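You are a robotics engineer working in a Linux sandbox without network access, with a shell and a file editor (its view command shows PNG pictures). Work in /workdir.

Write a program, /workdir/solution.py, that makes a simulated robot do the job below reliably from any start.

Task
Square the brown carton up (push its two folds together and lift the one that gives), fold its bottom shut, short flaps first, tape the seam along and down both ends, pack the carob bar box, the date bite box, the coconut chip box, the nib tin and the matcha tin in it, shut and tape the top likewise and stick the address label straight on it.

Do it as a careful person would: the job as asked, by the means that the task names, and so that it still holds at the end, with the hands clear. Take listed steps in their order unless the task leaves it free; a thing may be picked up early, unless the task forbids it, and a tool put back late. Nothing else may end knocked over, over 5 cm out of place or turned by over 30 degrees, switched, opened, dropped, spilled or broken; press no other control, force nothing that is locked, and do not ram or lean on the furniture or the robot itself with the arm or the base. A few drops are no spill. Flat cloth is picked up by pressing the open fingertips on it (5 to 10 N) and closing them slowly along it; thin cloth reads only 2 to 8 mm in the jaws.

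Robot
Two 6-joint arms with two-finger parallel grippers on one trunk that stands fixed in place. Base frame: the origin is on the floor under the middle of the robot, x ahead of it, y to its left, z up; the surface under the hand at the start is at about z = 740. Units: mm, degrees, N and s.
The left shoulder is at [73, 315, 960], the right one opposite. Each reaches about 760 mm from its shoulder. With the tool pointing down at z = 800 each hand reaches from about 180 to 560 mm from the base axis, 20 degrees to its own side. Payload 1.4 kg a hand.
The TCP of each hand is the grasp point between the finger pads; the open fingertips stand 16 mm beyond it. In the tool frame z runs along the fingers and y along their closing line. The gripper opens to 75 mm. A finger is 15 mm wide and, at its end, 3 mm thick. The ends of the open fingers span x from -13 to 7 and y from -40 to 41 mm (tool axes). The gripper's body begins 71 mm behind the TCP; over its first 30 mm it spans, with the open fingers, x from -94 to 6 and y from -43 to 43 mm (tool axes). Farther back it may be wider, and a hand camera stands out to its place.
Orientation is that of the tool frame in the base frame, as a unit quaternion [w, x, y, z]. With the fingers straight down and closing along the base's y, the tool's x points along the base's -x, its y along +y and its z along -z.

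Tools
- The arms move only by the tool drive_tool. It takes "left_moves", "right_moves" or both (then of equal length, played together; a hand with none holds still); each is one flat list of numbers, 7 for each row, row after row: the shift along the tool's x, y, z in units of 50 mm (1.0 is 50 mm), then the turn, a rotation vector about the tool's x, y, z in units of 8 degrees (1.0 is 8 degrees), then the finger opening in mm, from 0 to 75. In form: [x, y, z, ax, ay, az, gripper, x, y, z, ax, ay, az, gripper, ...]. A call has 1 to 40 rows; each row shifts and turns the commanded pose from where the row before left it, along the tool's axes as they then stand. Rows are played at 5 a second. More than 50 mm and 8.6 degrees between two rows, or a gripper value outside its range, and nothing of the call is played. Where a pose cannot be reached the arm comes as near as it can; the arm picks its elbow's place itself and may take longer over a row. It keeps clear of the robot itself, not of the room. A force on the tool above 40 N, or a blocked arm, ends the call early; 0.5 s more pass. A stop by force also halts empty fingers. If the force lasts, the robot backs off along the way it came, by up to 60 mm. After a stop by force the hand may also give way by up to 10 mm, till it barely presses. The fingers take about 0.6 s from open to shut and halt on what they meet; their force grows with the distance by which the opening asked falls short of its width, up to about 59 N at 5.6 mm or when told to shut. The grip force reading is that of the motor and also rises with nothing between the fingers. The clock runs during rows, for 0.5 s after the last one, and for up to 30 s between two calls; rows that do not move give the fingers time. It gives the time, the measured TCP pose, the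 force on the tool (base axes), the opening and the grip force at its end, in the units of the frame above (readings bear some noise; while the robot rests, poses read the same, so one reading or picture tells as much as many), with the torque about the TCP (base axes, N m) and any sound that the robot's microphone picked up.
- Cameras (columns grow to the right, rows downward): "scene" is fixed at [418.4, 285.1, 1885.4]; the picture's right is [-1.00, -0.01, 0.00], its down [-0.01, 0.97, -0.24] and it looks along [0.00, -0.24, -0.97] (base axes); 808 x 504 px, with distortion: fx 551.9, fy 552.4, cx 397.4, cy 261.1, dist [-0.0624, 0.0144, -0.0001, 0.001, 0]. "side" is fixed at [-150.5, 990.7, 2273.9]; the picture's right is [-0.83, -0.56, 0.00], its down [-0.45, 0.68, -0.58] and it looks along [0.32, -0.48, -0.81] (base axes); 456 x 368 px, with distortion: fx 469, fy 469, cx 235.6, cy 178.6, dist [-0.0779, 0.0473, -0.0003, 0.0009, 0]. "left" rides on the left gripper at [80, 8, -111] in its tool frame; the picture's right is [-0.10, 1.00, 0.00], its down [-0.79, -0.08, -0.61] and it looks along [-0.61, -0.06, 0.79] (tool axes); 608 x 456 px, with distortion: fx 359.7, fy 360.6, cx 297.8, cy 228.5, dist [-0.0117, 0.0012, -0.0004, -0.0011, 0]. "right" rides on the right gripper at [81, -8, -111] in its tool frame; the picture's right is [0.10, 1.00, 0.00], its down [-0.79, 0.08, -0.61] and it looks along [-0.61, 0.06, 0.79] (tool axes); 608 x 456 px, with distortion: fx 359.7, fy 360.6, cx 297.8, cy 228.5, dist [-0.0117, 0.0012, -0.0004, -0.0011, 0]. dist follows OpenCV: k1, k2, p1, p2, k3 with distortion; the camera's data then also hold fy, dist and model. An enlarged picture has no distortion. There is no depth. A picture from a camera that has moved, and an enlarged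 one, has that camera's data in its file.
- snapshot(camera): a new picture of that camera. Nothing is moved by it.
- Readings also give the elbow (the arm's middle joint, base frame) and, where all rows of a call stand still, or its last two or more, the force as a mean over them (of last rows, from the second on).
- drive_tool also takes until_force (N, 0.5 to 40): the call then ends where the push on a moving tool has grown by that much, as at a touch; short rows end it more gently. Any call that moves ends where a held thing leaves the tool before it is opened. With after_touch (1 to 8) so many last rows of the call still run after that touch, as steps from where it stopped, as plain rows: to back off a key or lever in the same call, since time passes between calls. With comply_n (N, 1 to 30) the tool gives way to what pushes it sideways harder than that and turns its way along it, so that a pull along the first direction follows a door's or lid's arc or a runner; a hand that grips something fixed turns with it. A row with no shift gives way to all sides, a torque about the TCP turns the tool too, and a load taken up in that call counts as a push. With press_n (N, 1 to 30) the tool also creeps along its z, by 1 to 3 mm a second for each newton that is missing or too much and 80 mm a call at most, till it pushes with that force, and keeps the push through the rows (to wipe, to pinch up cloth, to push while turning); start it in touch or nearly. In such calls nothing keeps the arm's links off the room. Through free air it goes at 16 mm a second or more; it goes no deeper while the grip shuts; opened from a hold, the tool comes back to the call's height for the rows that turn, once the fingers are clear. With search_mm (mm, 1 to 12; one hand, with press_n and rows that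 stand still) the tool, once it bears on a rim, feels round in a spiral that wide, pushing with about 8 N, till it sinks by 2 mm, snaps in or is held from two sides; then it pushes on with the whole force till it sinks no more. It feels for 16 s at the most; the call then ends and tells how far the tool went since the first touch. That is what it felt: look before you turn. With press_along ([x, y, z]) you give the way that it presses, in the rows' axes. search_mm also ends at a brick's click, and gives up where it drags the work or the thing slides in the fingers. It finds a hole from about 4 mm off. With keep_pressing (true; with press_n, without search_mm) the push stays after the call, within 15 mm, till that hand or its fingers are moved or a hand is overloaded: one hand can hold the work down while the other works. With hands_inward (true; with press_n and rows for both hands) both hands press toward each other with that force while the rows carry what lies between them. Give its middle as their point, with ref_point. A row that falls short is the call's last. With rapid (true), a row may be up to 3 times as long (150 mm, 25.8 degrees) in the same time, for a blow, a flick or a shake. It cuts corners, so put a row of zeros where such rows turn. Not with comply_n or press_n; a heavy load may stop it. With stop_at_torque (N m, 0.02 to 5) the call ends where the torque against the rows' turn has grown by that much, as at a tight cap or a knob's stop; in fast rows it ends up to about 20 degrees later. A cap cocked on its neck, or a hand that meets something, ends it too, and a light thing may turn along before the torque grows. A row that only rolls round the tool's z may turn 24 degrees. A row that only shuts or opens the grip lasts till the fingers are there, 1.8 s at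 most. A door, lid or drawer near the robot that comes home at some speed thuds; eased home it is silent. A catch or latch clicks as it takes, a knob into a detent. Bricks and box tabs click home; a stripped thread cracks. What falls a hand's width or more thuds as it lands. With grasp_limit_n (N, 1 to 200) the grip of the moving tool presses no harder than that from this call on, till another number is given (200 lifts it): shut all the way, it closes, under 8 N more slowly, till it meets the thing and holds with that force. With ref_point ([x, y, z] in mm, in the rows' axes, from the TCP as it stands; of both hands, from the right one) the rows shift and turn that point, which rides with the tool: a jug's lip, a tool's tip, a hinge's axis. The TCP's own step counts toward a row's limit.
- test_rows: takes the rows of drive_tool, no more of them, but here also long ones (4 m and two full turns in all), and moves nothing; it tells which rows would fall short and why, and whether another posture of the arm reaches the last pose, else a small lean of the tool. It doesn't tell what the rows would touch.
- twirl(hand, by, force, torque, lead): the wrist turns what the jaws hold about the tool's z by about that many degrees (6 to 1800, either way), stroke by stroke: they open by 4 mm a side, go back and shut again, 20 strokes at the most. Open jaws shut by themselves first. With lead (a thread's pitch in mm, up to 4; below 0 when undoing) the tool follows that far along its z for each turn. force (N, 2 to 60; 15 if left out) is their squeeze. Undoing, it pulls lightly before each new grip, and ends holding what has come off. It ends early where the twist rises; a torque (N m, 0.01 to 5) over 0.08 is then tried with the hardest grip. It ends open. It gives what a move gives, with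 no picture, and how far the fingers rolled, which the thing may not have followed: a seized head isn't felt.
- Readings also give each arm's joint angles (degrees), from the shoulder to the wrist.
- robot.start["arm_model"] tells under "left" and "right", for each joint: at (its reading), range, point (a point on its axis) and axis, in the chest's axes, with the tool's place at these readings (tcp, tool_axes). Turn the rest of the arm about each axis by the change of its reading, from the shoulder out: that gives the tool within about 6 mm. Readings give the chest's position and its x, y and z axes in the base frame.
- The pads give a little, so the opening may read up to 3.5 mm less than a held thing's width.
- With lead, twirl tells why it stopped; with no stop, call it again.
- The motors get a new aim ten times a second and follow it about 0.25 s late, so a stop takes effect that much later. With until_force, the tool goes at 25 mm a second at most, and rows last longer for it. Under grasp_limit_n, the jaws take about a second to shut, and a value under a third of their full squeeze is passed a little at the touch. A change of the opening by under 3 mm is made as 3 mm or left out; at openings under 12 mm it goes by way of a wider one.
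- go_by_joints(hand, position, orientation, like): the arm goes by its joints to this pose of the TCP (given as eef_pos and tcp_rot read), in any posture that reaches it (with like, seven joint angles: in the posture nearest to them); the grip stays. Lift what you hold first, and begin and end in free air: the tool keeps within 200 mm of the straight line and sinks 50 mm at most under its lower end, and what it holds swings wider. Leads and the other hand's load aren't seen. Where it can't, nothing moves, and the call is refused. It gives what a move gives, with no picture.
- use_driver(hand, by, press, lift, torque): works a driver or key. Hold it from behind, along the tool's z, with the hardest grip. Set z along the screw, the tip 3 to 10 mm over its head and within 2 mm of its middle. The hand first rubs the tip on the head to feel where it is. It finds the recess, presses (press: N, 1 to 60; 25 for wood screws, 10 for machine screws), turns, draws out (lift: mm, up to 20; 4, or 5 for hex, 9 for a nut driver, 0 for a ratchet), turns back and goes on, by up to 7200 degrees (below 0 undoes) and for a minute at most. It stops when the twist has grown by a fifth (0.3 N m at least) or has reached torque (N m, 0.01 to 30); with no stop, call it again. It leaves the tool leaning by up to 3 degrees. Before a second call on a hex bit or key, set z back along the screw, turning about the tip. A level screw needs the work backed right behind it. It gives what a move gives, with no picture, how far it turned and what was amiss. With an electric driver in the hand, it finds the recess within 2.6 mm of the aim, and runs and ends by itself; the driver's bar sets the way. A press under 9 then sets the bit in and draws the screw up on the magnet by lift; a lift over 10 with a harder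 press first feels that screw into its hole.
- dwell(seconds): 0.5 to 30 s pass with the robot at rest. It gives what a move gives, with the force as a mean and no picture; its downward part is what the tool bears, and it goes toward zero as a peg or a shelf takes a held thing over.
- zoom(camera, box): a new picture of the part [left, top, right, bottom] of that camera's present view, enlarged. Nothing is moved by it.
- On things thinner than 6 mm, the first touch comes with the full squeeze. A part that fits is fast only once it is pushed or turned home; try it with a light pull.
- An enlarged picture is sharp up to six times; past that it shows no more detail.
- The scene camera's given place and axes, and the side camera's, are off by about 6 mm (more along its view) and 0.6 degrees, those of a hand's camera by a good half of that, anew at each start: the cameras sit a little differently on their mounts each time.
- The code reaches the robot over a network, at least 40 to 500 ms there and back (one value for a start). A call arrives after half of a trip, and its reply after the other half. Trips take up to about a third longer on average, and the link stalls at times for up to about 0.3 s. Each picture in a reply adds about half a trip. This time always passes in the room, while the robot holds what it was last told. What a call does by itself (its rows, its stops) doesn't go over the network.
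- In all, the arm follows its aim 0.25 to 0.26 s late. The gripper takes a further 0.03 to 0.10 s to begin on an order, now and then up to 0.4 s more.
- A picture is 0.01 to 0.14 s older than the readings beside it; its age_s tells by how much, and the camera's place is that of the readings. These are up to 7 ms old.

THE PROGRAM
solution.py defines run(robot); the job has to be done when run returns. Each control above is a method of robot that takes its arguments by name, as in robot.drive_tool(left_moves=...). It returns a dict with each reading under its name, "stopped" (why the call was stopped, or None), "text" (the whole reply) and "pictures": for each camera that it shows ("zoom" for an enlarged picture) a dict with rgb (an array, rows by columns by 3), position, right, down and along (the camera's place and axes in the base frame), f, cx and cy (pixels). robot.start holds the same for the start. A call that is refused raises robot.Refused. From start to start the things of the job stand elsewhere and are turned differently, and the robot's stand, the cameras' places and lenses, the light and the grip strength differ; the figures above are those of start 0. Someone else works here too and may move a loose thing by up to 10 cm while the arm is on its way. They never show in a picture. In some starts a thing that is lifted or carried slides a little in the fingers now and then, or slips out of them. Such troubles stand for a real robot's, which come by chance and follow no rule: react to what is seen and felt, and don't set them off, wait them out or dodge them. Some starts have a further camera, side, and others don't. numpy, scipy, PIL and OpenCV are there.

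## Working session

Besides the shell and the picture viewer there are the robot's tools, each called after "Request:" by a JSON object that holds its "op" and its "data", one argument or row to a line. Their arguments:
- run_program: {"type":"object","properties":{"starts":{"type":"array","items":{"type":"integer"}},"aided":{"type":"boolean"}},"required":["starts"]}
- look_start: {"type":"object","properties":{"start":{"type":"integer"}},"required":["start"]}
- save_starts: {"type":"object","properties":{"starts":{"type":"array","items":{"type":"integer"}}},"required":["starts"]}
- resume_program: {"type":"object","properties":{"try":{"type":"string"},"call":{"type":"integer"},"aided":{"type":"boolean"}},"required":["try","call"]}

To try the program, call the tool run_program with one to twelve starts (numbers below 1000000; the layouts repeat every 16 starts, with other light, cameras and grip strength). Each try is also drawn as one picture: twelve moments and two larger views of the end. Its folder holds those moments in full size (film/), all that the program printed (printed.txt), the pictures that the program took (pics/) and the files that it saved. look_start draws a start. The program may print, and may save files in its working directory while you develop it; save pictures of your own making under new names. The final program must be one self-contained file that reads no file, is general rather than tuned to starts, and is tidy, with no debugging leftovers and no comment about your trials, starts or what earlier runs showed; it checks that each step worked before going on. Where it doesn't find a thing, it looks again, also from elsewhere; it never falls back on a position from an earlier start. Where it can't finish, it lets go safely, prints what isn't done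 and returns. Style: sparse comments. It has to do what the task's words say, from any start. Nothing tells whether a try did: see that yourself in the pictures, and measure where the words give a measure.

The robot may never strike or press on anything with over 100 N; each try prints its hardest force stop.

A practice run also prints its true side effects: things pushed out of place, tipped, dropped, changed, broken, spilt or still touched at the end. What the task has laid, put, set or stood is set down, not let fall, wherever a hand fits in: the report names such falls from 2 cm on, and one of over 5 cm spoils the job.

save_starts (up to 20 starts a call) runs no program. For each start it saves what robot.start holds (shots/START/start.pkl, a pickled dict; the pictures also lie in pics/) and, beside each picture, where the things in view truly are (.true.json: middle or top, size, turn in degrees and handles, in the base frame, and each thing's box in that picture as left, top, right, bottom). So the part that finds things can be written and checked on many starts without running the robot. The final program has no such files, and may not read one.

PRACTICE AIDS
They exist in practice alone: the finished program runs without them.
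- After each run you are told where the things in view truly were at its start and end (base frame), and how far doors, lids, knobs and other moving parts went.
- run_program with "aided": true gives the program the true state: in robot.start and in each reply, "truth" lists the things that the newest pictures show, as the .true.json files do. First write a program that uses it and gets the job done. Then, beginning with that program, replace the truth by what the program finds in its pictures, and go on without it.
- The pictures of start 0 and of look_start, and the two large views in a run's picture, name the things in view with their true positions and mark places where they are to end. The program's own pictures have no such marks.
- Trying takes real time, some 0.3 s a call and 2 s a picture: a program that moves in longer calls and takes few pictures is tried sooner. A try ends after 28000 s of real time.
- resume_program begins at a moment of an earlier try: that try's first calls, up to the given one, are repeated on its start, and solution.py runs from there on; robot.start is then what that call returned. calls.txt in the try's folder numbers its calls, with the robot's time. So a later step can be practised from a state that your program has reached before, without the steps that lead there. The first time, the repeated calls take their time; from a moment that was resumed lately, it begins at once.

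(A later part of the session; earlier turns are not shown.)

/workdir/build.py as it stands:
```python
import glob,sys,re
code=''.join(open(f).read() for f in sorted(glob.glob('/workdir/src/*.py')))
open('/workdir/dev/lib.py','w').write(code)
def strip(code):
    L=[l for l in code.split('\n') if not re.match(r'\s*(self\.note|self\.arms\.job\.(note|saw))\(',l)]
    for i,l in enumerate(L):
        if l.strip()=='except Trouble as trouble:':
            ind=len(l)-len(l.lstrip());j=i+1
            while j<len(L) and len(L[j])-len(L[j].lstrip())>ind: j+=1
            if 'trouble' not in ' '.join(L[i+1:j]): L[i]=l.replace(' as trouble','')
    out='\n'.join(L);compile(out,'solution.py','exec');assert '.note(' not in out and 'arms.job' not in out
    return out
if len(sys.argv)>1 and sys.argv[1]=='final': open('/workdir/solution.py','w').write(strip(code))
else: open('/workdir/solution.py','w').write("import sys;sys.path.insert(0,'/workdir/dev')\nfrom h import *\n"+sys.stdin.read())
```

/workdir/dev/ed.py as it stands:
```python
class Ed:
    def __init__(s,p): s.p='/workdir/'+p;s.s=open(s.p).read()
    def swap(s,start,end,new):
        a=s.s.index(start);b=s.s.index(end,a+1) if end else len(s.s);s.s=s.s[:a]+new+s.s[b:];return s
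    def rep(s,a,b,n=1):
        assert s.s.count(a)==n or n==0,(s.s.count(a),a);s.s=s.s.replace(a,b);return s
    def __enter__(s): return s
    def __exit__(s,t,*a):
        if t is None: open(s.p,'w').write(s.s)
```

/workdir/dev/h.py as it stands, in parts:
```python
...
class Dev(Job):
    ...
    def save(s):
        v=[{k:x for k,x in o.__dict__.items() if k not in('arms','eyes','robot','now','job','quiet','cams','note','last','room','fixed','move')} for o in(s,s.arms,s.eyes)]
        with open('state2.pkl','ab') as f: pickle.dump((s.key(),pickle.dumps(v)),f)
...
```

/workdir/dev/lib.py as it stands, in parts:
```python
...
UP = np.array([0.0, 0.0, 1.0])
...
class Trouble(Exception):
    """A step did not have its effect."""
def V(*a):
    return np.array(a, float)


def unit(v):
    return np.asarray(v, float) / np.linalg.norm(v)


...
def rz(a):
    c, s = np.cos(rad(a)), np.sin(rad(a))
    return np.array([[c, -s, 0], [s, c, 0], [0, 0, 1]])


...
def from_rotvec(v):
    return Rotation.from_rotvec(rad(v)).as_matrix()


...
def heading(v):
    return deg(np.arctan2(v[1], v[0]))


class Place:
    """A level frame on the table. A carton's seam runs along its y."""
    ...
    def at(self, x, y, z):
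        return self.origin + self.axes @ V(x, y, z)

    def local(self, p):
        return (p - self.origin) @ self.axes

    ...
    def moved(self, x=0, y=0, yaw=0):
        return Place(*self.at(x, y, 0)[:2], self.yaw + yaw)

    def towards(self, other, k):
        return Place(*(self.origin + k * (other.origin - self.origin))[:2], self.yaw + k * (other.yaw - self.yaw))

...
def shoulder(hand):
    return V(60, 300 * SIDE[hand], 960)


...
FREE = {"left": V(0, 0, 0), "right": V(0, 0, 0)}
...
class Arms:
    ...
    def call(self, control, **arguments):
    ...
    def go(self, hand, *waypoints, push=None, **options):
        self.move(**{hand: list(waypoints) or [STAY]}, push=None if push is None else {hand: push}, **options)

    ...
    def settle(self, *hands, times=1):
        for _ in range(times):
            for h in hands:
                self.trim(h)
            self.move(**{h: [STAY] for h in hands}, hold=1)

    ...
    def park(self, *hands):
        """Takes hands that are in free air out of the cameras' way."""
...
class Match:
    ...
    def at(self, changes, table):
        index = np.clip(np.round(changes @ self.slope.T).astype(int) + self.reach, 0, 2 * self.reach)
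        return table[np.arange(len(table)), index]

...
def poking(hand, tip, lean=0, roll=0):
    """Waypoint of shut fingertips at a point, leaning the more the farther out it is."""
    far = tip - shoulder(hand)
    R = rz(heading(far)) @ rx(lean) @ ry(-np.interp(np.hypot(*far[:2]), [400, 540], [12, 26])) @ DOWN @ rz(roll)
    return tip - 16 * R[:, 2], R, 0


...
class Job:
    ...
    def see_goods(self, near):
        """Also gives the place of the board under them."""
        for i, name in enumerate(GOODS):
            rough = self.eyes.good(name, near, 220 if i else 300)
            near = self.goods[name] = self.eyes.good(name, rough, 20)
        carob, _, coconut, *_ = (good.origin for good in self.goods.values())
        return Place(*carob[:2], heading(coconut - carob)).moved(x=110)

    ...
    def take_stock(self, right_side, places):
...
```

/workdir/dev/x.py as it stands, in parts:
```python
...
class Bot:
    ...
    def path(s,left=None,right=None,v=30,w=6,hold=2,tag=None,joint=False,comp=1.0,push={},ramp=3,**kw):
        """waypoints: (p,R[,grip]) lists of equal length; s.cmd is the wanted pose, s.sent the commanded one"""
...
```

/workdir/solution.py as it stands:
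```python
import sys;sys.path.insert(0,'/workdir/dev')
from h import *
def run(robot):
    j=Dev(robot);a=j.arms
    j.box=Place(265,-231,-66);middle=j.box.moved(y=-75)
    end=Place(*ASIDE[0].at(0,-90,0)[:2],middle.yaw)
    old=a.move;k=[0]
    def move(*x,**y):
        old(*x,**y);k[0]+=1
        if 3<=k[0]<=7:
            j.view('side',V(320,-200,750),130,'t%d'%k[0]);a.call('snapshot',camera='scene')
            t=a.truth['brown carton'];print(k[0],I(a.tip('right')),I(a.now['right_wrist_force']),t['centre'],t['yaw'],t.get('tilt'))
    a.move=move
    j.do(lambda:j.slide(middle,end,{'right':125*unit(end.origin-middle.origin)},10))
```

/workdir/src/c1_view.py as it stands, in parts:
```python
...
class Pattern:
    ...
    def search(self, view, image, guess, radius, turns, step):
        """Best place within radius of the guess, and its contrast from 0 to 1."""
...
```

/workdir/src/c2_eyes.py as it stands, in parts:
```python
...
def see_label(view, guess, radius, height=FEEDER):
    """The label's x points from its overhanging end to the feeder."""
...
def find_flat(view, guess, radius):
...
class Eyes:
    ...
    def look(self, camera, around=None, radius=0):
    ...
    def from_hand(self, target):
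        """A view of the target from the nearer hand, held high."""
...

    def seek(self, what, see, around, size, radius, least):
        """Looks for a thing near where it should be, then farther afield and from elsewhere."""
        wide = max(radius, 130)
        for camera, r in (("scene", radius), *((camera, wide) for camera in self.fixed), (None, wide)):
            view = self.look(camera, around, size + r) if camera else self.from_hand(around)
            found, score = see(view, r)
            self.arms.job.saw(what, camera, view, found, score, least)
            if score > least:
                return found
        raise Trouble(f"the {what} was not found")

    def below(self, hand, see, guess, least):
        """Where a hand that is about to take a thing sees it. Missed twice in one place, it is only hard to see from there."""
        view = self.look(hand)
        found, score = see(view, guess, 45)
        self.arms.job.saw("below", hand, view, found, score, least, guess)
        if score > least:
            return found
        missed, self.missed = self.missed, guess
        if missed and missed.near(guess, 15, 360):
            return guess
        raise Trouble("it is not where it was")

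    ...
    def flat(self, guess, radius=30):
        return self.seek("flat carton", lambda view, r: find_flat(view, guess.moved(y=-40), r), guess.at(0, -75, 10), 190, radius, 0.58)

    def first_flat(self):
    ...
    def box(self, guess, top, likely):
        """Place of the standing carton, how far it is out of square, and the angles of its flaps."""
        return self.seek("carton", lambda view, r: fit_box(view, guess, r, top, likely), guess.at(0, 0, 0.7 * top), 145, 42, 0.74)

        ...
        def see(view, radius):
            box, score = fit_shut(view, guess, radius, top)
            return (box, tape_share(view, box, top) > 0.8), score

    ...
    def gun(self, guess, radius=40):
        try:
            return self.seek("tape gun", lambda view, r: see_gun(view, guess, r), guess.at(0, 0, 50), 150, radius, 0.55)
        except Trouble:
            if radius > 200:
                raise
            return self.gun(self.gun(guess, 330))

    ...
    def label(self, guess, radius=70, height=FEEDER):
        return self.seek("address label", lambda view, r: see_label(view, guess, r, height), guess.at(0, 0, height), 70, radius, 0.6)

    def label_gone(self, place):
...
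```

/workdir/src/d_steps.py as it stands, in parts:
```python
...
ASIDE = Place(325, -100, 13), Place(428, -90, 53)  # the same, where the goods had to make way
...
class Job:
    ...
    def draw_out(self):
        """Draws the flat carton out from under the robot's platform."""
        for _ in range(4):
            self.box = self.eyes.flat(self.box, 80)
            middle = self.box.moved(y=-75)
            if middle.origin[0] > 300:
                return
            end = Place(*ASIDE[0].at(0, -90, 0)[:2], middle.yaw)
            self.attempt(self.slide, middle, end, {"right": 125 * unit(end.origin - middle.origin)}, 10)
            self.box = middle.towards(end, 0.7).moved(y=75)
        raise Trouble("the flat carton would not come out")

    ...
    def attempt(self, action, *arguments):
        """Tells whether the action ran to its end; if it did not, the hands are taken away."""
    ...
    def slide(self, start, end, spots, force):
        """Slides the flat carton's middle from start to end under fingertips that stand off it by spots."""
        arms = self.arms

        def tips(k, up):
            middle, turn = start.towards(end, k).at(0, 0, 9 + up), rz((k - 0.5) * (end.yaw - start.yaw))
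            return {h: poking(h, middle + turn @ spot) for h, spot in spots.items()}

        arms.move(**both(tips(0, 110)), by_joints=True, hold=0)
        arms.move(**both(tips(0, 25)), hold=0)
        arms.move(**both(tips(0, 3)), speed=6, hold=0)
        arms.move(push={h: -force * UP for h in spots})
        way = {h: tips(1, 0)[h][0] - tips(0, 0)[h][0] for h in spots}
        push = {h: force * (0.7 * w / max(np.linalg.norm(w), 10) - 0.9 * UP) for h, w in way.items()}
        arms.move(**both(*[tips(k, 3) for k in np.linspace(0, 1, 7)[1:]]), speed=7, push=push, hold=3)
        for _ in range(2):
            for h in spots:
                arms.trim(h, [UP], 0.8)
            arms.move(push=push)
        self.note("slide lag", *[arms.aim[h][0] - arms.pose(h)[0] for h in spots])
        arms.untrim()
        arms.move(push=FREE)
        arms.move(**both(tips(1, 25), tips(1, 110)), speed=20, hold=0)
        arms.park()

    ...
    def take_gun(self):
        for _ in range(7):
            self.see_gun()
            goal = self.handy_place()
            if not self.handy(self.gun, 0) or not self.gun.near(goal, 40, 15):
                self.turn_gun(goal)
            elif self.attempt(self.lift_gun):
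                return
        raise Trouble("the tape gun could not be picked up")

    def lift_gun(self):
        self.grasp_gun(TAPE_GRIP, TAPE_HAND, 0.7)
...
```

Request:
{"op": "resume_program", "data": {
  "try": "154_start27",
  "call": 164,
  "aided": true
}}

```text
start 27: the program ran to its end; ended at 289 s after 23 calls; force stops 0; side effects: goods board was pushed out of place; picture: runs/155_start27/film.png
truly, at the start (base frame, mm): brown carton middle [265.0, -236.0, 742.0], turned -156.0 degrees; carob bar box middle [357.0, 47.0, 764.0], turned -134.0 degrees; brown carton inside top [247.0, -195.0, 818.0], turned -156.0 degrees; date bite box middle [414.0, -9.0, 766.0], turned -134.0 degrees; coconut chip box middle [468.0, -62.0, 766.0], turned -134.0 degrees; nib tin middle [551.0, -80.0, 767.0], turned -134.0 degrees; matcha tin middle [488.0, -144.0, 767.0], turned -134.0 degrees; address label middle [206.0, -633.0, 815.0], turned -132.0 degrees; brown carton left top flap middle [331.0, -300.0, 748.0], turned to 0.0 degrees (shut 90.0, open 0.0); brown carton front top flap middle [301.0, -317.0, 742.0], turned to 0.0 degrees (shut 90.0, open 0.0); brown carton back top flap middle [164.0, -378.0, 751.0], turned to 0.0 degrees (shut 90.0, open 0.0); brown carton left wall middle [297.0, -222.0, 748.0], turned to 2.0 degrees (shut 90.0, open 0.0); brown carton back wall middle [128.0, -297.0, 751.0], turned to 178.0 degrees (shut 90.0, open 0.0); carton leaflet middle [492.0, -499.0, 873.0], turned -137.0 degrees; brown carton left bottom flap middle [263.0, -144.0, 748.0], turned to 0.0 degrees (shut 90.0, open 0.0); brown carton front bottom flap middle [229.0, -155.0, 742.0], turned to 0.0 degrees (shut 90.0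, open 0.0)
truly, at the end (base frame, mm): brown carton middle [271.0, -233.0, 742.0], turned -156.0 degrees; carob bar box middle [316.0, 159.0, 764.0], turned -93.0 degrees; brown carton inside top [253.0, -193.0, 818.0], turned -156.0 degrees; date bite box middle [396.0, 155.0, 766.0], turned -93.0 degrees; coconut chip box middle [471.0, 150.0, 766.0], turned -93.0 degrees; nib tin middle [545.0, 191.0, 767.0], turned -94.0 degrees; matcha tin middle [539.0, 102.0, 767.0], turned -93.0 degrees; address label middle [206.0, -633.0, 815.0], turned -132.0 degrees; brown carton back top flap middle [169.0, -375.0, 751.0], turned to 0.0 degrees (shut 90.0, open 0.0); brown carton back wall middle [133.0, -294.0, 751.0], turned to 178.0 degrees (shut 90.0, open 0.0); brown carton front top flap middle [306.0, -315.0, 742.0], turned to 0.0 degrees (shut 90.0, open 0.0); brown carton left top flap middle [337.0, -297.0, 748.0], turned to 0.0 degrees (shut 90.0, open 0.0); red tape gun middle [-7.0, -503.0, 777.0], turned -33.0 degrees; brown carton back bottom flap middle [98.0, -213.0, 751.0], turned to 0.0 degrees (shut 90.0, open 0.0); brown carton left wall middle [303.0, -219.0, 748.0], turned to 2.0 degrees (shut 90.0, open 0.0); tape gun board middle [-2.0, -499.0, 744.0], turned -133.0 degrees
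truly, parts that move: brown carton left top flap turns from 90 (shut) to 0 (open) degrees: 0 at the start, 0 to 0 on the way, 0 at the end; brown carton front top flap turns from 90 (shut) to 0 (open) degrees: 0 at the start, 0 to 0 on the way, 0 at the end; brown carton back top flap turns from 90 (shut) to 0 (open) degrees: 0 at the start, 0 to 0 on the way, 0 at the end; brown carton left wall turns from 90 (shut) to 0 (open) degrees: 2 at the start, 2 to 2 on the way, 2 at the end; brown carton back wall turns from 90 (shut) to 0 (open) degrees: 178 at the start, 178 to 178 on the way, 178 at the end; brown carton left bottom flap turns from 90 (shut) to 0 (open) degrees: 0 at the start, 0 to 0 on the way, 0 at the end; brown carton front bottom flap turns from 90 (shut) to 0 (open) degrees: 0 at the start, 0 to 0 on the way, 0 at the end; brown carton back bottom flap turns from 90 (shut) to 0 (open) degrees: 0 at the start, 0 to 0 on the way, 0 at the end
resumed at 164 err 1.68
3 304,-207,751 1,-1,3 [265.0, -236.0, 742.0] -156.0 0
4 304,-207,749 1,-2,11 [265.0, -236.0, 742.0] -156.0 0
5 467,-124,742 -7,-2,2 [271.0, -233.0, 742.0] -156.0 0
6 466,-125,742 -4,-2,0 [271.0, -233.0, 742.0] -156.0 0
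7 462,-127,741 0,0,1 [271.0, -233.0, 742.0] -156.0 0
#182 slide lag -4,-5,11
```

```bash
cd /workdir && for s in 27 30 36 44; do echo $s $(grep ' shove ' runs/154_start$s/log.txt | awk '{print $5}'); done; python - <<'E'
from PIL import Image
ims=[Image.open(f'/workdir/runs/155_start27/t{k}.png').resize((456,368)) for k in(3,4,5)]
o=Image.new('RGB',(456*3,368))
for i,m in enumerate(ims):o.paste(m,(456*i,0))
o.save('/tmp/o.png')
E
```

```text
27 21 27 39 53 68 48 38 46 40 52 45 43 34 48 58 36 49 63 31 43 57 30 30 34 48 61 70 64 77 66 65 60 58
30 37 34 47 58 42 55 69 51 62 53 61 46 39 52 66 31 43 57 45 30 42 37 37
36
44
```

View /tmp/o.png

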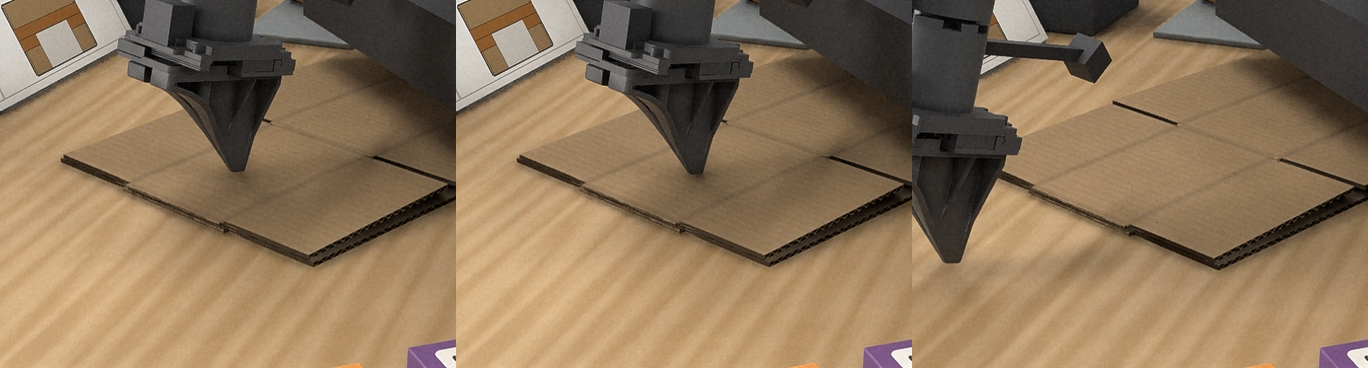

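```bash
cd /workdir && python build.py <<'E'
def run(robot):
    j=Dev(robot);a=j.arms;j.quiet=('##',)
    def truth():
        a.call('snapshot',camera='scene');t=a.truth['brown carton'];return Place(*t['centre'][:2],t['yaw']+90)
    def drag(name,hand,local,way,force,lean=0,roll=0,grip=0,pitch=0,speed=5):
        b=truth();p=b.at(*local,0);w=b.axes@V(*way,0)
        def tip(k,z):
            q,R,_=poking(hand,p+k*w+z*UP,lean,roll);t=q+16*R[:,2];R=from_rotvec(-pitch*rz(heading(p-shoulder(hand)))[:,1])@R
            return t-16*R[:,2],R,grip
        a.go(hand,tip(0,100),by_joints=True,hold=0);a.go(hand,tip(0,30));a.settle(hand);a.go(hand,tip(0,10),speed=6,hold=0);a.go(hand,push=-force*UP)
        a.go(hand,tip(1,10),speed=speed,push=force*(0.5*unit(w)-UP));f=a.now[hand+'_wrist_force'];got=a.tip(hand)-p
        a.go(hand,push=FREE[hand]);a.go(hand,tip(1,30),tip(1,110),hold=0);a.park(hand)
        c=truth();print(name,'finger',I(got@b.axes),'F',I(V(*f)@b.axes),'card',I(b.local(c.at(*local,0))-V(*local,0)),I(c.yaw-b.yaw))
    j.do(lambda:drag('4N','right',(0,40),(0,35),4),lambda:drag('open','right',(0,40),(0,35),8,grip=50),lambda:drag('roll90','right',(0,40),(0,35),8,roll=90),
         lambda:drag('upright','right',(0,40),(0,35),8,pitch=-12),lambda:drag('tang','right',(0,60),(-35,0),6),lambda:drag('16N','right',(0,40),(0,35),16,speed=2),
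         lambda:drag('left','left',(0,50),(0,35),6),lambda:drag('flap','right',(90,10),(0,40),8))
E
```

```text
(no output)
```

Request:
{"op": "resume_program", "data": {
  "try": "154_start27",
  "call": 164,
  "aided": true
}}

```text
start 27: the program ran to its end; ended at 417 s after 96 calls; force stops 0; side effects: goods board was pushed out of place; picture: runs/156_start27/film.png
truly, at the start (base frame, mm): brown carton middle [265.0, -236.0, 742.0], turned -156.0 degrees; carob bar box middle [357.0, 47.0, 764.0], turned -134.0 degrees; brown carton inside top [247.0, -195.0, 818.0], turned -156.0 degrees; date bite box middle [414.0, -9.0, 766.0], turned -134.0 degrees; coconut chip box middle [468.0, -62.0, 766.0], turned -134.0 degrees; nib tin middle [551.0, -80.0, 767.0], turned -134.0 degrees; matcha tin middle [488.0, -144.0, 767.0], turned -134.0 degrees; address label middle [206.0, -633.0, 815.0], turned -132.0 degrees; brown carton left top flap middle [331.0, -300.0, 748.0], turned to 0.0 degrees (shut 90.0, open 0.0); brown carton front top flap middle [301.0, -317.0, 742.0], turned to 0.0 degrees (shut 90.0, open 0.0); brown carton back top flap middle [164.0, -378.0, 751.0], turned to 0.0 degrees (shut 90.0, open 0.0); brown carton left wall middle [297.0, -222.0, 748.0], turned to 2.0 degrees (shut 90.0, open 0.0); brown carton back wall middle [128.0, -297.0, 751.0], turned to 178.0 degrees (shut 90.0, open 0.0); carton leaflet middle [492.0, -499.0, 873.0], turned -137.0 degrees; brown carton left bottom flap middle [263.0, -144.0, 748.0], turned to 0.0 degrees (shut 90.0, open 0.0); brown carton front bottom flap middle [229.0, -155.0, 742.0], turned to 0.0 degrees (shut 90.0, open 0.0)
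truly, at the end (base frame, mm): brown carton middle [400.0, -142.0, 742.0], turned -146.0 degrees; carob bar box middle [316.0, 159.0, 764.0], turned -93.0 degrees; brown carton inside top [375.0, -105.0, 819.0], turned -146.0 degrees; date bite box middle [396.0, 155.0, 766.0], turned -93.0 degrees; coconut chip box middle [471.0, 150.0, 766.0], turned -93.0 degrees; nib tin middle [545.0, 191.0, 767.0], turned -94.0 degrees; matcha tin middle [539.0, 102.0, 767.0], turned -93.0 degrees; address label middle [206.0, -633.0, 815.0], turned -132.0 degrees; brown carton right top flap middle [295.0, -317.0, 744.0], turned to -0.0 degrees (shut 90.0, open 0.0); brown carton back top flap middle [326.0, -300.0, 751.0], turned to 0.0 degrees (shut 90.0, open 0.0); brown carton back wall middle [276.0, -227.0, 751.0], turned to 178.0 degrees (shut 90.0, open 0.0); red tape gun middle [-7.0, -503.0, 777.0], turned -33.0 degrees; brown carton back bottom flap middle [226.0, -153.0, 751.0], turned to 0.0 degrees (shut 90.0, open 0.0); tape gun board middle [-2.0, -499.0, 744.0], turned -133.0 degrees; label feeder middle [225.0, -650.0, 777.0], turned -132.0 degrees; carton leaflet middle [492.0, -499.0, 873.0], turned -137.0 degrees
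truly, parts that move: brown carton left top flap turns from 90 (shut) to 0 (open) degrees: 0 at the start, 0 to 0.4 on the way, 0.4 at the end; brown carton front top flap turns from 90 (shut) to 0 (open) degrees: 0 at the start, 0 to 0 on the way, -0 at the end; brown carton back top flap turns from 90 (shut) to 0 (open) degrees: 0 at the start, 0 to 0 on the way, 0 at the end; brown carton left wall turns from 90 (shut) to 0 (open) degrees: 2 at the start, 2 to 2 on the way, 2 at the end; brown carton back wall turns from 90 (shut) to 0 (open) degrees: 178 at the start, 178 to 178 on the way, 178 at the end; brown carton left bottom flap turns from 90 (shut) to 0 (open) degrees: 0 at the start, 0 to 0 on the way, 0 at the end; brown carton front bottom flap turns from 90 (shut) to 0 (open) degrees: 0 at the start, 0 to 0 on the way, 0 at the end; brown carton back bottom flap turns from 90 (shut) to 0 (open) degrees: 0 at the start, 0 to 0 on the way, 0 at the end
resumed at 164 err 0.0
4N finger 0,39,9 F 1,-6,1 card 0,4,0 0
open finger 0,27,8 F 1,-8,6 card 3,23,0 0
roll90 finger 2,34,8 F 0,-7,6 card 0,30,0 1
upright finger 0,33,5 F 0,-8,4 card 2,25,0 0
tang finger -39,1,7 F 3,5,1 card -34,2,0 7
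16N finger -3,7,6 F 1,-11,14 card 0,12,0 0
left finger 2,36,10 F -8,-4,7 card 4,31,0 0
flap finger -4,39,8 F -2,-9,6 card -2,38,0 2
```

```bash
cd /workdir && python - <<'E'
import glob,re,collections,numpy as np
for what in('tape gun','flat carton','address label','shut carton','opened carton'):
    good=collections.defaultdict(list);bad=collections.defaultdict(list)
    for f in sorted(glob.glob('/workdir/runs/1[2-5]*/log.txt')):
        for l in open(f):
            m=re.search(r'(saw|MISSED) %s (\w+) (\S+) .*?(\d\.\d\d) err (-?\d+),(-?\d+),(-?\d+)'%what,l)
            if m:
                e=np.array(list(map(int,m.groups()[4:])));ok=np.hypot(*e[:2])<18 and abs(e[2])<8
                (good if ok else bad)[m[2]].append((float(m[4]),f.split('/')[3][-7:]))
    print(what)
    for c in good: print('  good',c,len(good[c]),sorted(set(good[c]))[:7])
    for c in bad: print('  bad ',c,len(bad[c]),sorted(set(bad[c]))[-6:])
E
grep -n "def find_flat" -A22 src/c2_eyes.py; grep -n "def see_gun" -A16 src/c2_eyes.py; grep -n "class Pattern" -A62 src/c1_view.py
```

```text
tape gun
  good scene 289 [(0.68, '_start4'), (0.75, '_start4'), (0.76, '_start4'), (0.82, 'start10'), (0.82, 'start42'), (0.82, 'start44'), (0.83, '_start9')]
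  good hand 14 [(0.81, 'start27'), (0.83, 'start14'), (0.84, 'start30'), (0.85, 'start30'), (0.86, 'start14'), (0.86, 'start27'), (0.86, 'start30')]
  good side 3 [(0.4, 'start30'), (0.52, 'start14')]
  bad  scene 33 [(0.48, 'start30'), (0.51, 'start30'), (0.52, 'start30'), (0.53, 'start30'), (0.55, 'start30'), (0.59, 'start30')]
  bad  side 11 [(0.39, 'start30'), (0.42, 'start30'), (0.48, 'start14'), (0.49, 'start14'), (0.5, 'start14'), (0.53, 'start14')]
flat carton
  good scene 201 [(0.67, '_start5'), (0.67, 'start13'), (0.69, 'start14'), (0.7, 'start14'), (0.71, '_start9'), (0.71, 'start14'), (0.72, 'start14')]
  bad  scene 2 [(0.52, 'start27'), (0.6, 'start27')]
address label
  good scene 103 [(0.65, 'start27'), (0.69, 'start14'), (0.73, 'start27'), (0.74, 'start14'), (0.75, 'start14'), (0.76, 'start15'), (0.8, 'start36')]
  good hand 2 [(0.8, 'start30'), (0.86, 'start30')]
  good side 1 [(0.4, 'start30')]
  bad  scene 23 [(0.13, 'start36'), (0.13, 'start38'), (0.14, 'start40'), (0.47, 'start30'), (0.49, 'start30'), (0.51, 'start30')]
  bad  side 1 [(0.48, 'start30')]
shut carton
opened carton
  good scene 28 [(0.79, '_start2'), (0.79, '_start8'), (0.79, 'start38'), (0.8, '_start0'), (0.8, '_start3'), (0.8, 'start40'), (0.81, 'start45')]
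70:def find_flat(view, guess, radius):
71-    light, size = view.colour[..., 0], int(12 * view.scale(guess.origin)) | 1
72-    dark = cv2.morphologyEx(light, cv2.MORPH_BLACKHAT, np.ones((size, size)))
73-    among_card = cv2.blur(view.brown.astype(np.float32), (3 * size, 3 * size)) > 0.6
74-    slots = SLOTS.find(view, np.clip(dark / 0.8, 0, 1) * among_card, guess, radius, 90)[0]
75-    place, score, _ = max((fit_flat(view, slots.moved(yaw=turn).moved(y=40), 10, 2) for turn in (0, 180)), key=lambda fit: fit[1])
76-    return Place(*place.origin[:2], wrap(place.yaw)), score
77-
78-
79-def outline(face):
80-    return [(a, b, 0) for a, b in zip(face, np.roll(face, -1, 0))]
81-
82-
83-def standing(top, shear, angles):
84-    """Faces and lines of the standing carton; the flaps are the far and near long ones, then the left and right short ones."""
85-    faces, lines = [], []
86-    for (out, half, wide, hinge), angle in zip(((V(1, 0, 0), 77, 107, 2), (V(-1, 0, 0), 77, 107, 2),
87-                                               (V(0, 1, 0), 112, 72, 5.7), (V(0, -1, 0), 112, 72, 5.7)), angles):
88-        across, foot, edge = np.cross(UP, out), out * (half + 1), out * half + UP * (top - hinge)
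89-        tip = edge + 75 * (np.cos(rad(angle)) * UP - np.sin(rad(angle)) * out)
90-        wall = V(*[foot + s * (wide + 6) * across + z * UP for s, z in ((-1, top - hinge), (-1, 0), (1, 0), (1, top - hinge))])
91-        flap = V(edge - wide * across, tip - wide * across, tip + wide * across, edge + wide * across)
92-        faces += [wall, flap]
33:def see_gun(view, guess, radius):
34-    place, score = GUN.find(view, view.hue(RED, 0.3), guess, radius, 180 if radius > 200 else 35)
35-    return Place(*place.origin[:2], wrap(place.yaw)), score
36-
37-
38-def see_board(view, pattern, guess, radius):
39-    """Only what lies within the table's outline counts, as a board may overhang a floor that is as grey."""
40-    wood = cv2.morphologyEx(view.brown.astype(np.uint8), cv2.MORPH_OPEN, np.ones((9, 9)))
41-    if wood.any():
42-        view.open *= cv2.fillConvexPoly(np.zeros_like(wood), cv2.convexHull(cv2.findNonZero(wood)), 1)
43-    return pattern.find(view, 1 - view.brown.astype(np.float32), guess, radius, 20)
44-
45-
46-def see_label(view, guess, radius, height=FEEDER):
47-    """The label's x points from its overhanging end to the feeder."""
48-    light = cv2.morphologyEx(view.colour[..., 0], cv2.MORPH_CLOSE, np.ones((int(4 * view.scale(guess.origin)) | 1,) * 2))
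49-    level = np.median(light[view.brown]) if view.brown.any() else np.median(light)
102:class Pattern:
103-    """Convex solids that stand out in an image, less their holes, which do not; both within the outline count."""
104-
105-    def __init__(self, solids, holes=(), border=6, doubt=0.3):
106-        self.solids, self.holes, self.border, self.doubt = solids, holes, border, doubt
107-        corners = np.vstack(solids)
108-        self.height, self.radius = corners[:, 2].max(), np.hypot(*corners[:, :2].T).max() + border
109-
110-    def stencil(self, view, place, step):
111-        centre, outlines = place.at(0, 0, self.height), []
112-        for solid in (*self.solids, *self.holes):
113-            ray = place.origin + solid @ place.axes.T - view.position
114-            outlines.append((view.position + ray * (centre[2] - view.position[2]) / ray[:, 2:] - centre)[:, :2] / step)
115-        n = int(min(max(np.abs(o).max() for o in outlines) + self.border / step + 2, 2 * self.radius / step))
116-        inner = np.zeros((2 * n + 1,) * 2, np.uint8)
117-        for i, outline in enumerate(outlines):
118-            hull = cv2.convexHull(np.round((outline + n) * 8).astype(np.int32))
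119-            cv2.fillConvexPoly(inner, hull, 1 if i < len(self.solids) else 2, shift=3)
120-        near = cv2.distanceTransform((inner == 0).astype(np.uint8), cv2.DIST_L2, 3) <= self.border / step
121-        return (inner == 1).astype(np.float32), (near & (inner != 1)).astype(np.float32)
122-
123-    def search(self, view, image, guess, radius, turns, step):
124-        """Best place within radius of the guess, and its contrast from 0 to 1."""
125-        values, known = view.plan(image, guess.at(0, 0, self.height), radius + 1.3 * self.radius, step)
126-        known = known.astype(np.float32)
127-        n, k, best = len(known) // 2, int(radius // step), (-9, guess)
128-        window = (slice(n - k, n + k + 1),) * 2
129-        for turn in turns:
130-            means = []
131-            for zone, unseen in zip(self.stencil(view, guess.moved(yaw=turn), step), (0.45, 0.4)):
132-                total, seen = (cv2.filter2D(a, -1, zone / zone.sum(), borderType=cv2.BORDER_CONSTANT)[window]
133-                               for a in (values * known, known))
134-                means.append((total + self.doubt * unseen * (1 - seen)) / (seen + self.doubt * (1 - seen)))
135-            score = means[0] - means[1]
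136-            row, column = np.unravel_index(np.argmax(score), score.shape)
137-            if score[row, column] > best[0]:
138-                best = score[row, column], Place(*guess.origin[:2] + step * V(column - k, row - k), guess.yaw + turn)
139-        return best[::-1]
140-
141-    def find(self, view, image, guess, radius, degrees):
142-        for radius, degrees, step, pitch in ((radius, degrees, 2 if radius < 200 else 3, 200 / self.radius),
143-                                             (12, min(degrees, 7), 1, 70 / self.radius)):
144-            guess, score = self.search(view, image, guess, radius, grid((degrees, pitch))[:, 0], step)
145-        return guess, score
146-
147-
148-def pieces(lines, length=25):
149-    """Cuts lines (start, end, width) into short pieces. A width above zero means a dark line, else an edge."""
150-    ends, widths = [], []
151-    for a, b, width in lines:
152-        points = np.linspace(a, b, max(1, round(np.linalg.norm(np.subtract(b, a)) / length)) + 1)
153-        ends += zip(points, points[1:])
154-        widths += [width] * (len(points) - 1)
155-    return np.array(ends), V(*widths)
156-
157-
158-class Match:
159-    """How strongly a picture shows each piece of a model, at each distance across it. Model maps numbers to pieces.
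160-
161-    Without a list of the pieces that are shown, the model lies flat, and grey things are taken to hide it.
162-    """
163-
164-    def __init__(self, view, model, widths, numbers, reach, shown=None):
```

```bash
cd /workdir && python - <<'E'
import sys;sys.path.insert(0,'dev')
from ed import Ed
with Ed('src/d_steps.py') as e:
    e.rep("push = {h: force * (0.7 * w / max(np.linalg.norm(w), 10) - 0.9 * UP) for h, w in way.items()}","push = {h: 2.8 * w / max(np.linalg.norm(w), 10) - 0.9 * force * UP for h, w in way.items()}")
    e.swap("        for _ in range(4):\n            self.box = self.eyes.flat(self.box, 80)","        raise Trouble(\"the flat carton would not come out","""        for _ in range(7):
            self.box = self.eyes.flat(self.box, 60)
            middle = self.box.moved(y=-75)
            if middle.origin[0] > 300:
                return
            way = unit(ASIDE[0].at(0, -90, 0) - middle.origin)
            end = Place(*(middle.origin + 65 * way)[:2], middle.yaw)
            self.attempt(self.slide, middle, end, {"right": 110 * way}, 10)
            self.box = middle.towards(end, 0.7).moved(y=75)
""")
with Ed('src/c2_eyes.py') as e:
    e.swap("    def seek(self","    def below(",'''    def seek(self, what, see, around, size, radius, least, sure=0):
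        """Looks for a thing near where it should be, then farther afield and from elsewhere, till it is sure."""
        wide, sightings = max(radius, 130), []
        for camera, r in (("scene", radius), *((camera, wide) for camera in self.fixed), (None, wide)):
            view = self.look(camera, around, size + r) if camera else self.from_hand(around)
            sightings.append(see(view, r))
            self.arms.job.saw(what, camera, view, *sightings[-1], least)
            if sightings[-1][1] > max(least, sure):
                break
        found, score = max(sightings, key=lambda sighting: sighting[1])
        if score <= least:
            raise Trouble(f"the {what} was not found")
        return found

''')
    e.rep('''        return self.seek("flat carton", lambda view, r: find_flat(view, guess.moved(y=-40), r), guess.at(0, -75, 10), 190, radius, 0.58)''',
'''        return self.seek("flat carton", lambda view, r: find_flat(view, guess.moved(y=-40), r),
                         guess.at(0, -75, 10), 190, radius, 0.58, 0.65)''')
    e.rep("150, radius, 0.55)","150, radius, 0.62, 0.74)")
E
grep 'address label' runs/154_start30/log.txt | head -20; sed -n 1,40p src/c2_eyes.py
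```

```text
#225 MISSED address label scene 243,-823,-14 0.49 err 22,-86,42
#226 MISSED address label scene 243,-823,-14 0.49 err 22,-86,42
#227 MISSED address label side 190,-441,-27 0.48 err -31,296,29
#231 saw address label hand 225,-737,-56 0.80 err 4,0,0
#232 MISSED address label scene 242,-819,-30 0.47 err 21,-82,26
#233 MISSED address label scene 239,-819,-14 0.51 err 18,-82,42
#234 MISSED address label side 213,-734,-60 0.40 err -8,3,-4
#238 saw address label hand 224,-736,-56 0.86 err 3,1,0

TALL, SHORT = 179.0, 106.0  # height of the shut end, bottom up and bottom down
BOARD, FEEDER = 8, 75
# Width, length and height of the goods, and their hues
GOODS = {"carob bar box": ((50, 120, 32), -90), "date bite box": ((48, 95, 36), 20), "coconut chip box": ((45, 90, 36), 132),
         "nib tin": ((54, 54, 38), -36), "matcha tin": ((54, 54, 38), 72)}
RED = -38
PLATFORM = block((-86, 163), (-440, 440), (808, 858))  # the arms stand on it
GUN = Pattern([drum(37, 8.5, 36, [57]), block((-152, -23), (-28.5, -6.5), (22, 52))])
GUN_BOARD = Pattern([block((-165, 165), (-85, 85), [BOARD])], border=10)
TRAY = Pattern([block((-150, 150), (-95, 95), [BOARD])], border=10, doubt=0.05)  # the board under the goods
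SLOTS = Pattern([block((51 * s, 122 * s), (-3, 3), [12]) for s in (1, -1)])


def good_pattern(name):
    w, l, h = GOODS[name][0]
    zs = (BOARD + 4, BOARD + h)
    if w == l:
        return Pattern([drum(0, 0, w / 2, zs)], [drum(0, 0, 0.41 * w, zs[1:])])
    return Pattern([block((-w / 2, w / 2), (-l / 2, l / 2), zs)], [block((-0.3 * w, 0.3 * w), (-0.43 * l, 0.43 * l), zs[1:])])


def see_good(view, name, guess, radius):
    """Of the two ways round, the one is given that suits the left wrist."""
    (w, l, _), hue = GOODS[name]
    least = 0.65 * view.wood if 0 < hue < 30 else 0.15
    place, score = good_pattern(name).find(view, view.hue(hue, least), guess, radius, 0 if w == l else 90 if radius > 60 else 25)
    square = heading(place.origin - shoulder("left")) + 90
    yaw = square if w == l else square + wrap(place.yaw - square + 12, 180) - 12 if radius > 60 else place.yaw
    return Place(*place.origin[:2], yaw), score


def see_gun(view, guess, radius):
    place, score = GUN.find(view, view.hue(RED, 0.3), guess, radius, 180 if radius > 200 else 35)
    return Place(*place.origin[:2], wrap(place.yaw)), score


def see_board(view, pattern, guess, radius):
    """Only what lies within the table's outline counts, as a board may overhang a floor that is as grey."""
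    wood = cv2.morphologyEx(view.brown.astype(np.uint8), cv2.MORPH_OPEN, np.ones((9, 9)))
```

```bash
cd /workdir && python - <<'E'
import sys;sys.path.insert(0,'dev')
from ed import Ed
with Ed('src/c2_eyes.py') as e:
    e.rep('''        return self.seek("address label", lambda view, r: see_label(view, guess, r, height), guess.at(0, 0, height), 70, radius, 0.6)''',
'''        return self.seek("address label", lambda view, r: see_label(view, guess, r, height),
                         guess.at(0, 0, height), 70, radius, 0.6, 0.66)''')
E
python build.py <<'E'
def run(robot):
    j=Dev(robot);j.quiet='all'
    if j.arms.calls<300:
        j.tray=j.see_goods(Place(424,160,-5))
        ok=j.do(j.draw_out,lambda:j.take_stock(j.tray_home.moved(y=-670),ASIDE),*STEPS[1:])
    else: ok=j.do(*STEPS[-3:])
    j.view('scene',j.box.at(0,0,100),230,'end')
E
```

```text
(no output)
```

Request:
{"op": "resume_program", "data": {
  "try": "154_start27",
  "call": 164,
  "aided": true
}}

```text
start 27: the program ran to its end; ended at 945 s after 306 calls; force stops 1, the hardest at 40 N; side effects: goods board was pushed out of place; picture: runs/157_start27/film.png
truly, at the start (base frame, mm): brown carton middle [265.0, -236.0, 742.0], turned -156.0 degrees; carob bar box middle [357.0, 47.0, 764.0], turned -134.0 degrees; brown carton inside top [247.0, -195.0, 818.0], turned -156.0 degrees; date bite box middle [414.0, -9.0, 766.0], turned -134.0 degrees; coconut chip box middle [468.0, -62.0, 766.0], turned -134.0 degrees; nib tin middle [551.0, -80.0, 767.0], turned -134.0 degrees; matcha tin middle [488.0, -144.0, 767.0], turned -134.0 degrees; address label middle [206.0, -633.0, 815.0], turned -132.0 degrees; brown carton left top flap middle [331.0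, -300.0, 748.0], turned to 0.0 degrees (shut 90.0, open 0.0); brown carton front top flap middle [301.0, -317.0, 742.0], turned to 0.0 degrees (shut 90.0, open 0.0); brown carton back top flap middle [164.0, -378.0, 751.0], turned to 0.0 degrees (shut 90.0, open 0.0); brown carton left wall middle [297.0, -222.0, 748.0], turned to 2.0 degrees (shut 90.0, open 0.0); brown carton back wall middle [128.0, -297.0, 751.0], turned to 178.0 degrees (shut 90.0, open 0.0); carton leaflet middle [492.0, -499.0, 873.0], turned -137.0 degrees; brown carton left bottom flap middle [263.0, -144.0, 748.0], turned to 0.0 degrees (shut 90.0, open 0.0); brown carton front bottom flap middle [229.0, -155.0, 742.0], turned to 0.0 degrees (shut 90.0, open 0.0)
truly, at the end (base frame, mm): brown carton middle [382.0, -144.0, 866.0], turned -35.0 degrees; carob bar box middle [316.0, 159.0, 764.0], turned -93.0 degrees; brown carton inside top [426.0, -81.0, 911.0], turned -35.0 degrees; date bite box middle [396.0, 155.0, 766.0], turned -93.0 degrees; coconut chip box middle [471.0, 150.0, 766.0], turned -93.0 degrees; nib tin middle [545.0, 191.0, 767.0], turned -94.0 degrees; matcha tin middle [539.0, 102.0, 767.0], turned -93.0 degrees; address label middle [206.0, -633.0, 815.0], turned -132.0 degrees; red tape gun middle [-7.0, -503.0, 777.0], turned -33.0 degrees; brown carton front bottom flap middle [396.0, -123.0, 946.0], turned to 41.3 degrees (shut 90.0, open 0.0); tape gun board middle [-2.0, -499.0, 744.0], turned -133.0 degrees; label feeder middle [225.0, -650.0, 777.0], turned -132.0 degrees; carton leaflet middle [492.0, -499.0, 873.0], turned -137.0 degrees; brown carton front top flap middle [381.0, -144.0, 778.0], turned to -0.5 degrees (shut 90.0, open 0.0); brown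 carton left bottom flap middle [366.0, -41.0, 915.0], turned to 87.5 degrees (shut 90.0, open 0.0); brown carton right bottom flap middle [488.0, -124.0, 914.0], turned to 88.1 degrees (shut 90.0, open 0.0)
truly, parts that move: brown carton left top flap turns from 90 (shut) to 0 (open) degrees: 0 at the start, 0 to 1.8 on the way, 1.3 at the end; brown carton front top flap turns from 90 (shut) to 0 (open) degrees: 0 at the start, -0.5 to 1.8 on the way, -0.5 at the end; brown carton back top flap turns from 90 (shut) to 0 (open) degrees: 0 at the start, 0 to 6.7 on the way, 1.9 at the end; brown carton left wall turns from 90 (shut) to 0 (open) degrees: 2 at the start, 2 to 135 on the way, 88.6 at the end; brown carton back wall turns from 90 (shut) to 0 (open) degrees: 178 at the start, 45 to 178 on the way, 91.4 at the end; brown carton left bottom flap turns from 90 (shut) to 0 (open) degrees: 0 at the start, 0 to 103.6 on the way, 87.5 at the end; brown carton front bottom flap turns from 90 (shut) to 0 (open) degrees: 0 at the start, -9.8 to 85.3 on the way, 41.3 at the end; brown carton back bottom flap turns from 90 (shut) to 0 (open) degrees: 0 at the start, -31 to 90.3 on the way, 52.4 at the end
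resumed at 165 err 0.0
#469 FAILED END the tape gun lies out of reach ['tape', 'take_gun', 'handy_place']
```

Request:
{"op": "resume_program", "data": {
  "try": "154_start30",
  "call": 791,
  "aided": true
}}

```text
start 30: the program ran to its end; ended at 2381 s after 165 calls; force stops 0; side effects: none; picture: runs/158_start30/film.png
truly, at the start (base frame, mm): brown carton middle [274.0, -226.0, 742.0], turned -114.0 degrees; carob bar box middle [350.0, 38.0, 764.0], turned -134.0 degrees; brown carton inside top [233.0, -208.0, 818.0], turned -114.0 degrees; date bite box middle [408.0, -18.0, 766.0], turned -134.0 degrees; coconut chip box middle [461.0, -70.0, 766.0], turned -134.0 degrees; nib tin middle [544.0, -88.0, 767.0], turned -134.0 degrees; matcha tin middle [482.0, -153.0, 767.0], turned -134.0 degrees; address label middle [230.0, -723.0, 815.0], turned -146.0 degrees; brown carton back wall middle [213.0, -363.0, 751.0], turned to 178.0 degrees (shut 90.0, open 0.0); brown carton back top flap middle [294.0, -399.0, 751.0], turned to 0.0 degrees (shut 90.0, open 0.0); brown carton left wall middle [288.0, -194.0, 748.0], turned to 2.0 degrees (shut 90.0, open 0.0); brown carton back bottom flap middle [132.0, -326.0, 751.0], turned to 0.0 degrees (shut 90.0, open 0.0); brown carton front top flap middle [355.0, -262.0, 742.0], turned to 0.0 degrees (shut 90.0, open 0.0); brown carton front bottom flap middle [193.0, -190.0, 742.0], turned to 0.0 degrees (shut 90.0, open 0.0); brown carton left top flap middle [366.0, -228.0, 748.0], turned to 0.0 degrees (shut 90.0, open 0.0); brown carton left bottom flap middle [211.0, -159.0, 748.0], turned to 0.0 degrees (shut 90.0, open 0.0)
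truly, at the end (base frame, mm): brown carton middle [286.0, -312.0, 792.0], turned 149.0 degrees; carob bar box middle [365.0, -226.0, 763.0], turned -30.0 degrees; brown carton inside top [325.0, -246.0, 748.0], turned 149.0 degrees; date bite box middle [328.0, -287.0, 764.0], turned -31.0 degrees; coconut chip box middle [314.0, -290.0, 800.0], turned -33.0 degrees; nib tin middle [389.0, -244.0, 799.0], turned -109.0 degrees; matcha tin middle [333.0, -212.0, 796.0], turned -101.0 degrees; address label middle [303.0, -275.0, 845.0], turned -121.0 degrees; brown carton front top flap middle [305.0, -279.0, 843.0], turned to 90.2 degrees (shut 90.0, open 0.0); brown carton left top flap middle [385.0, -284.0, 839.0], turned to 89.9 degrees (shut 90.0, open 0.0); brown carton right top flap middle [260.0, -205.0, 839.0], turned to 89.9 degrees (shut 90.0, open 0.0); brown carton back top flap middle [340.0, -210.0, 843.0], turned to 90.2 degrees (shut 90.0, open 0.0); brown carton left wall middle [418.0, -302.0, 792.0], turned to 87.5 degrees (shut 90.0, open 0.0); brown carton front bottom flap middle [305.0, -279.0, 742.0], turned to 90.0 degrees (shut 90.0, open 0.0); brown carton right wall middle [227.0, -187.0, 792.0], turned to 87.5 degrees (shut 90.0, open 0.0); brown carton left bottom flap middle [385.0, -284.0, 745.0], turned to 89.7 degrees (shut 90.0, open 0.0)
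truly, parts that move: brown carton back wall turns from 90 (shut) to 0 (open) degrees: 178 at the start, 45 to 178 on the way, 92.5 at the end; brown carton back top flap turns from 90 (shut) to 0 (open) degrees: 0 at the start, -2.5 to 90.3 on the way, 90.2 at the end; brown carton left wall turns from 90 (shut) to 0 (open) degrees: 2 at the start, 2 to 135 on the way, 87.5 at the end; brown carton back bottom flap turns from 90 (shut) to 0 (open) degrees: 0 at the start, -31.3 to 90.3 on the way, 90 at the end; brown carton front top flap turns from 90 (shut) to 0 (open) degrees: 0 at the start, -9.6 to 90.3 on the way, 90.2 at the end; brown carton front bottom flap turns from 90 (shut) to 0 (open) degrees: 0 at the start, -0.9 to 90.3 on the way, 90 at the end; brown carton left top flap turns from 90 (shut) to 0 (open) degrees: 0 at the start, -6.5 to 101.4 on the way, 89.9 at the end; brown carton left bottom flap turns from 90 (shut) to 0 (open) degrees: 0 at the start, 0 to 106.1 on the way, 89.7 at the end
resumed at 794 err 0.7
```

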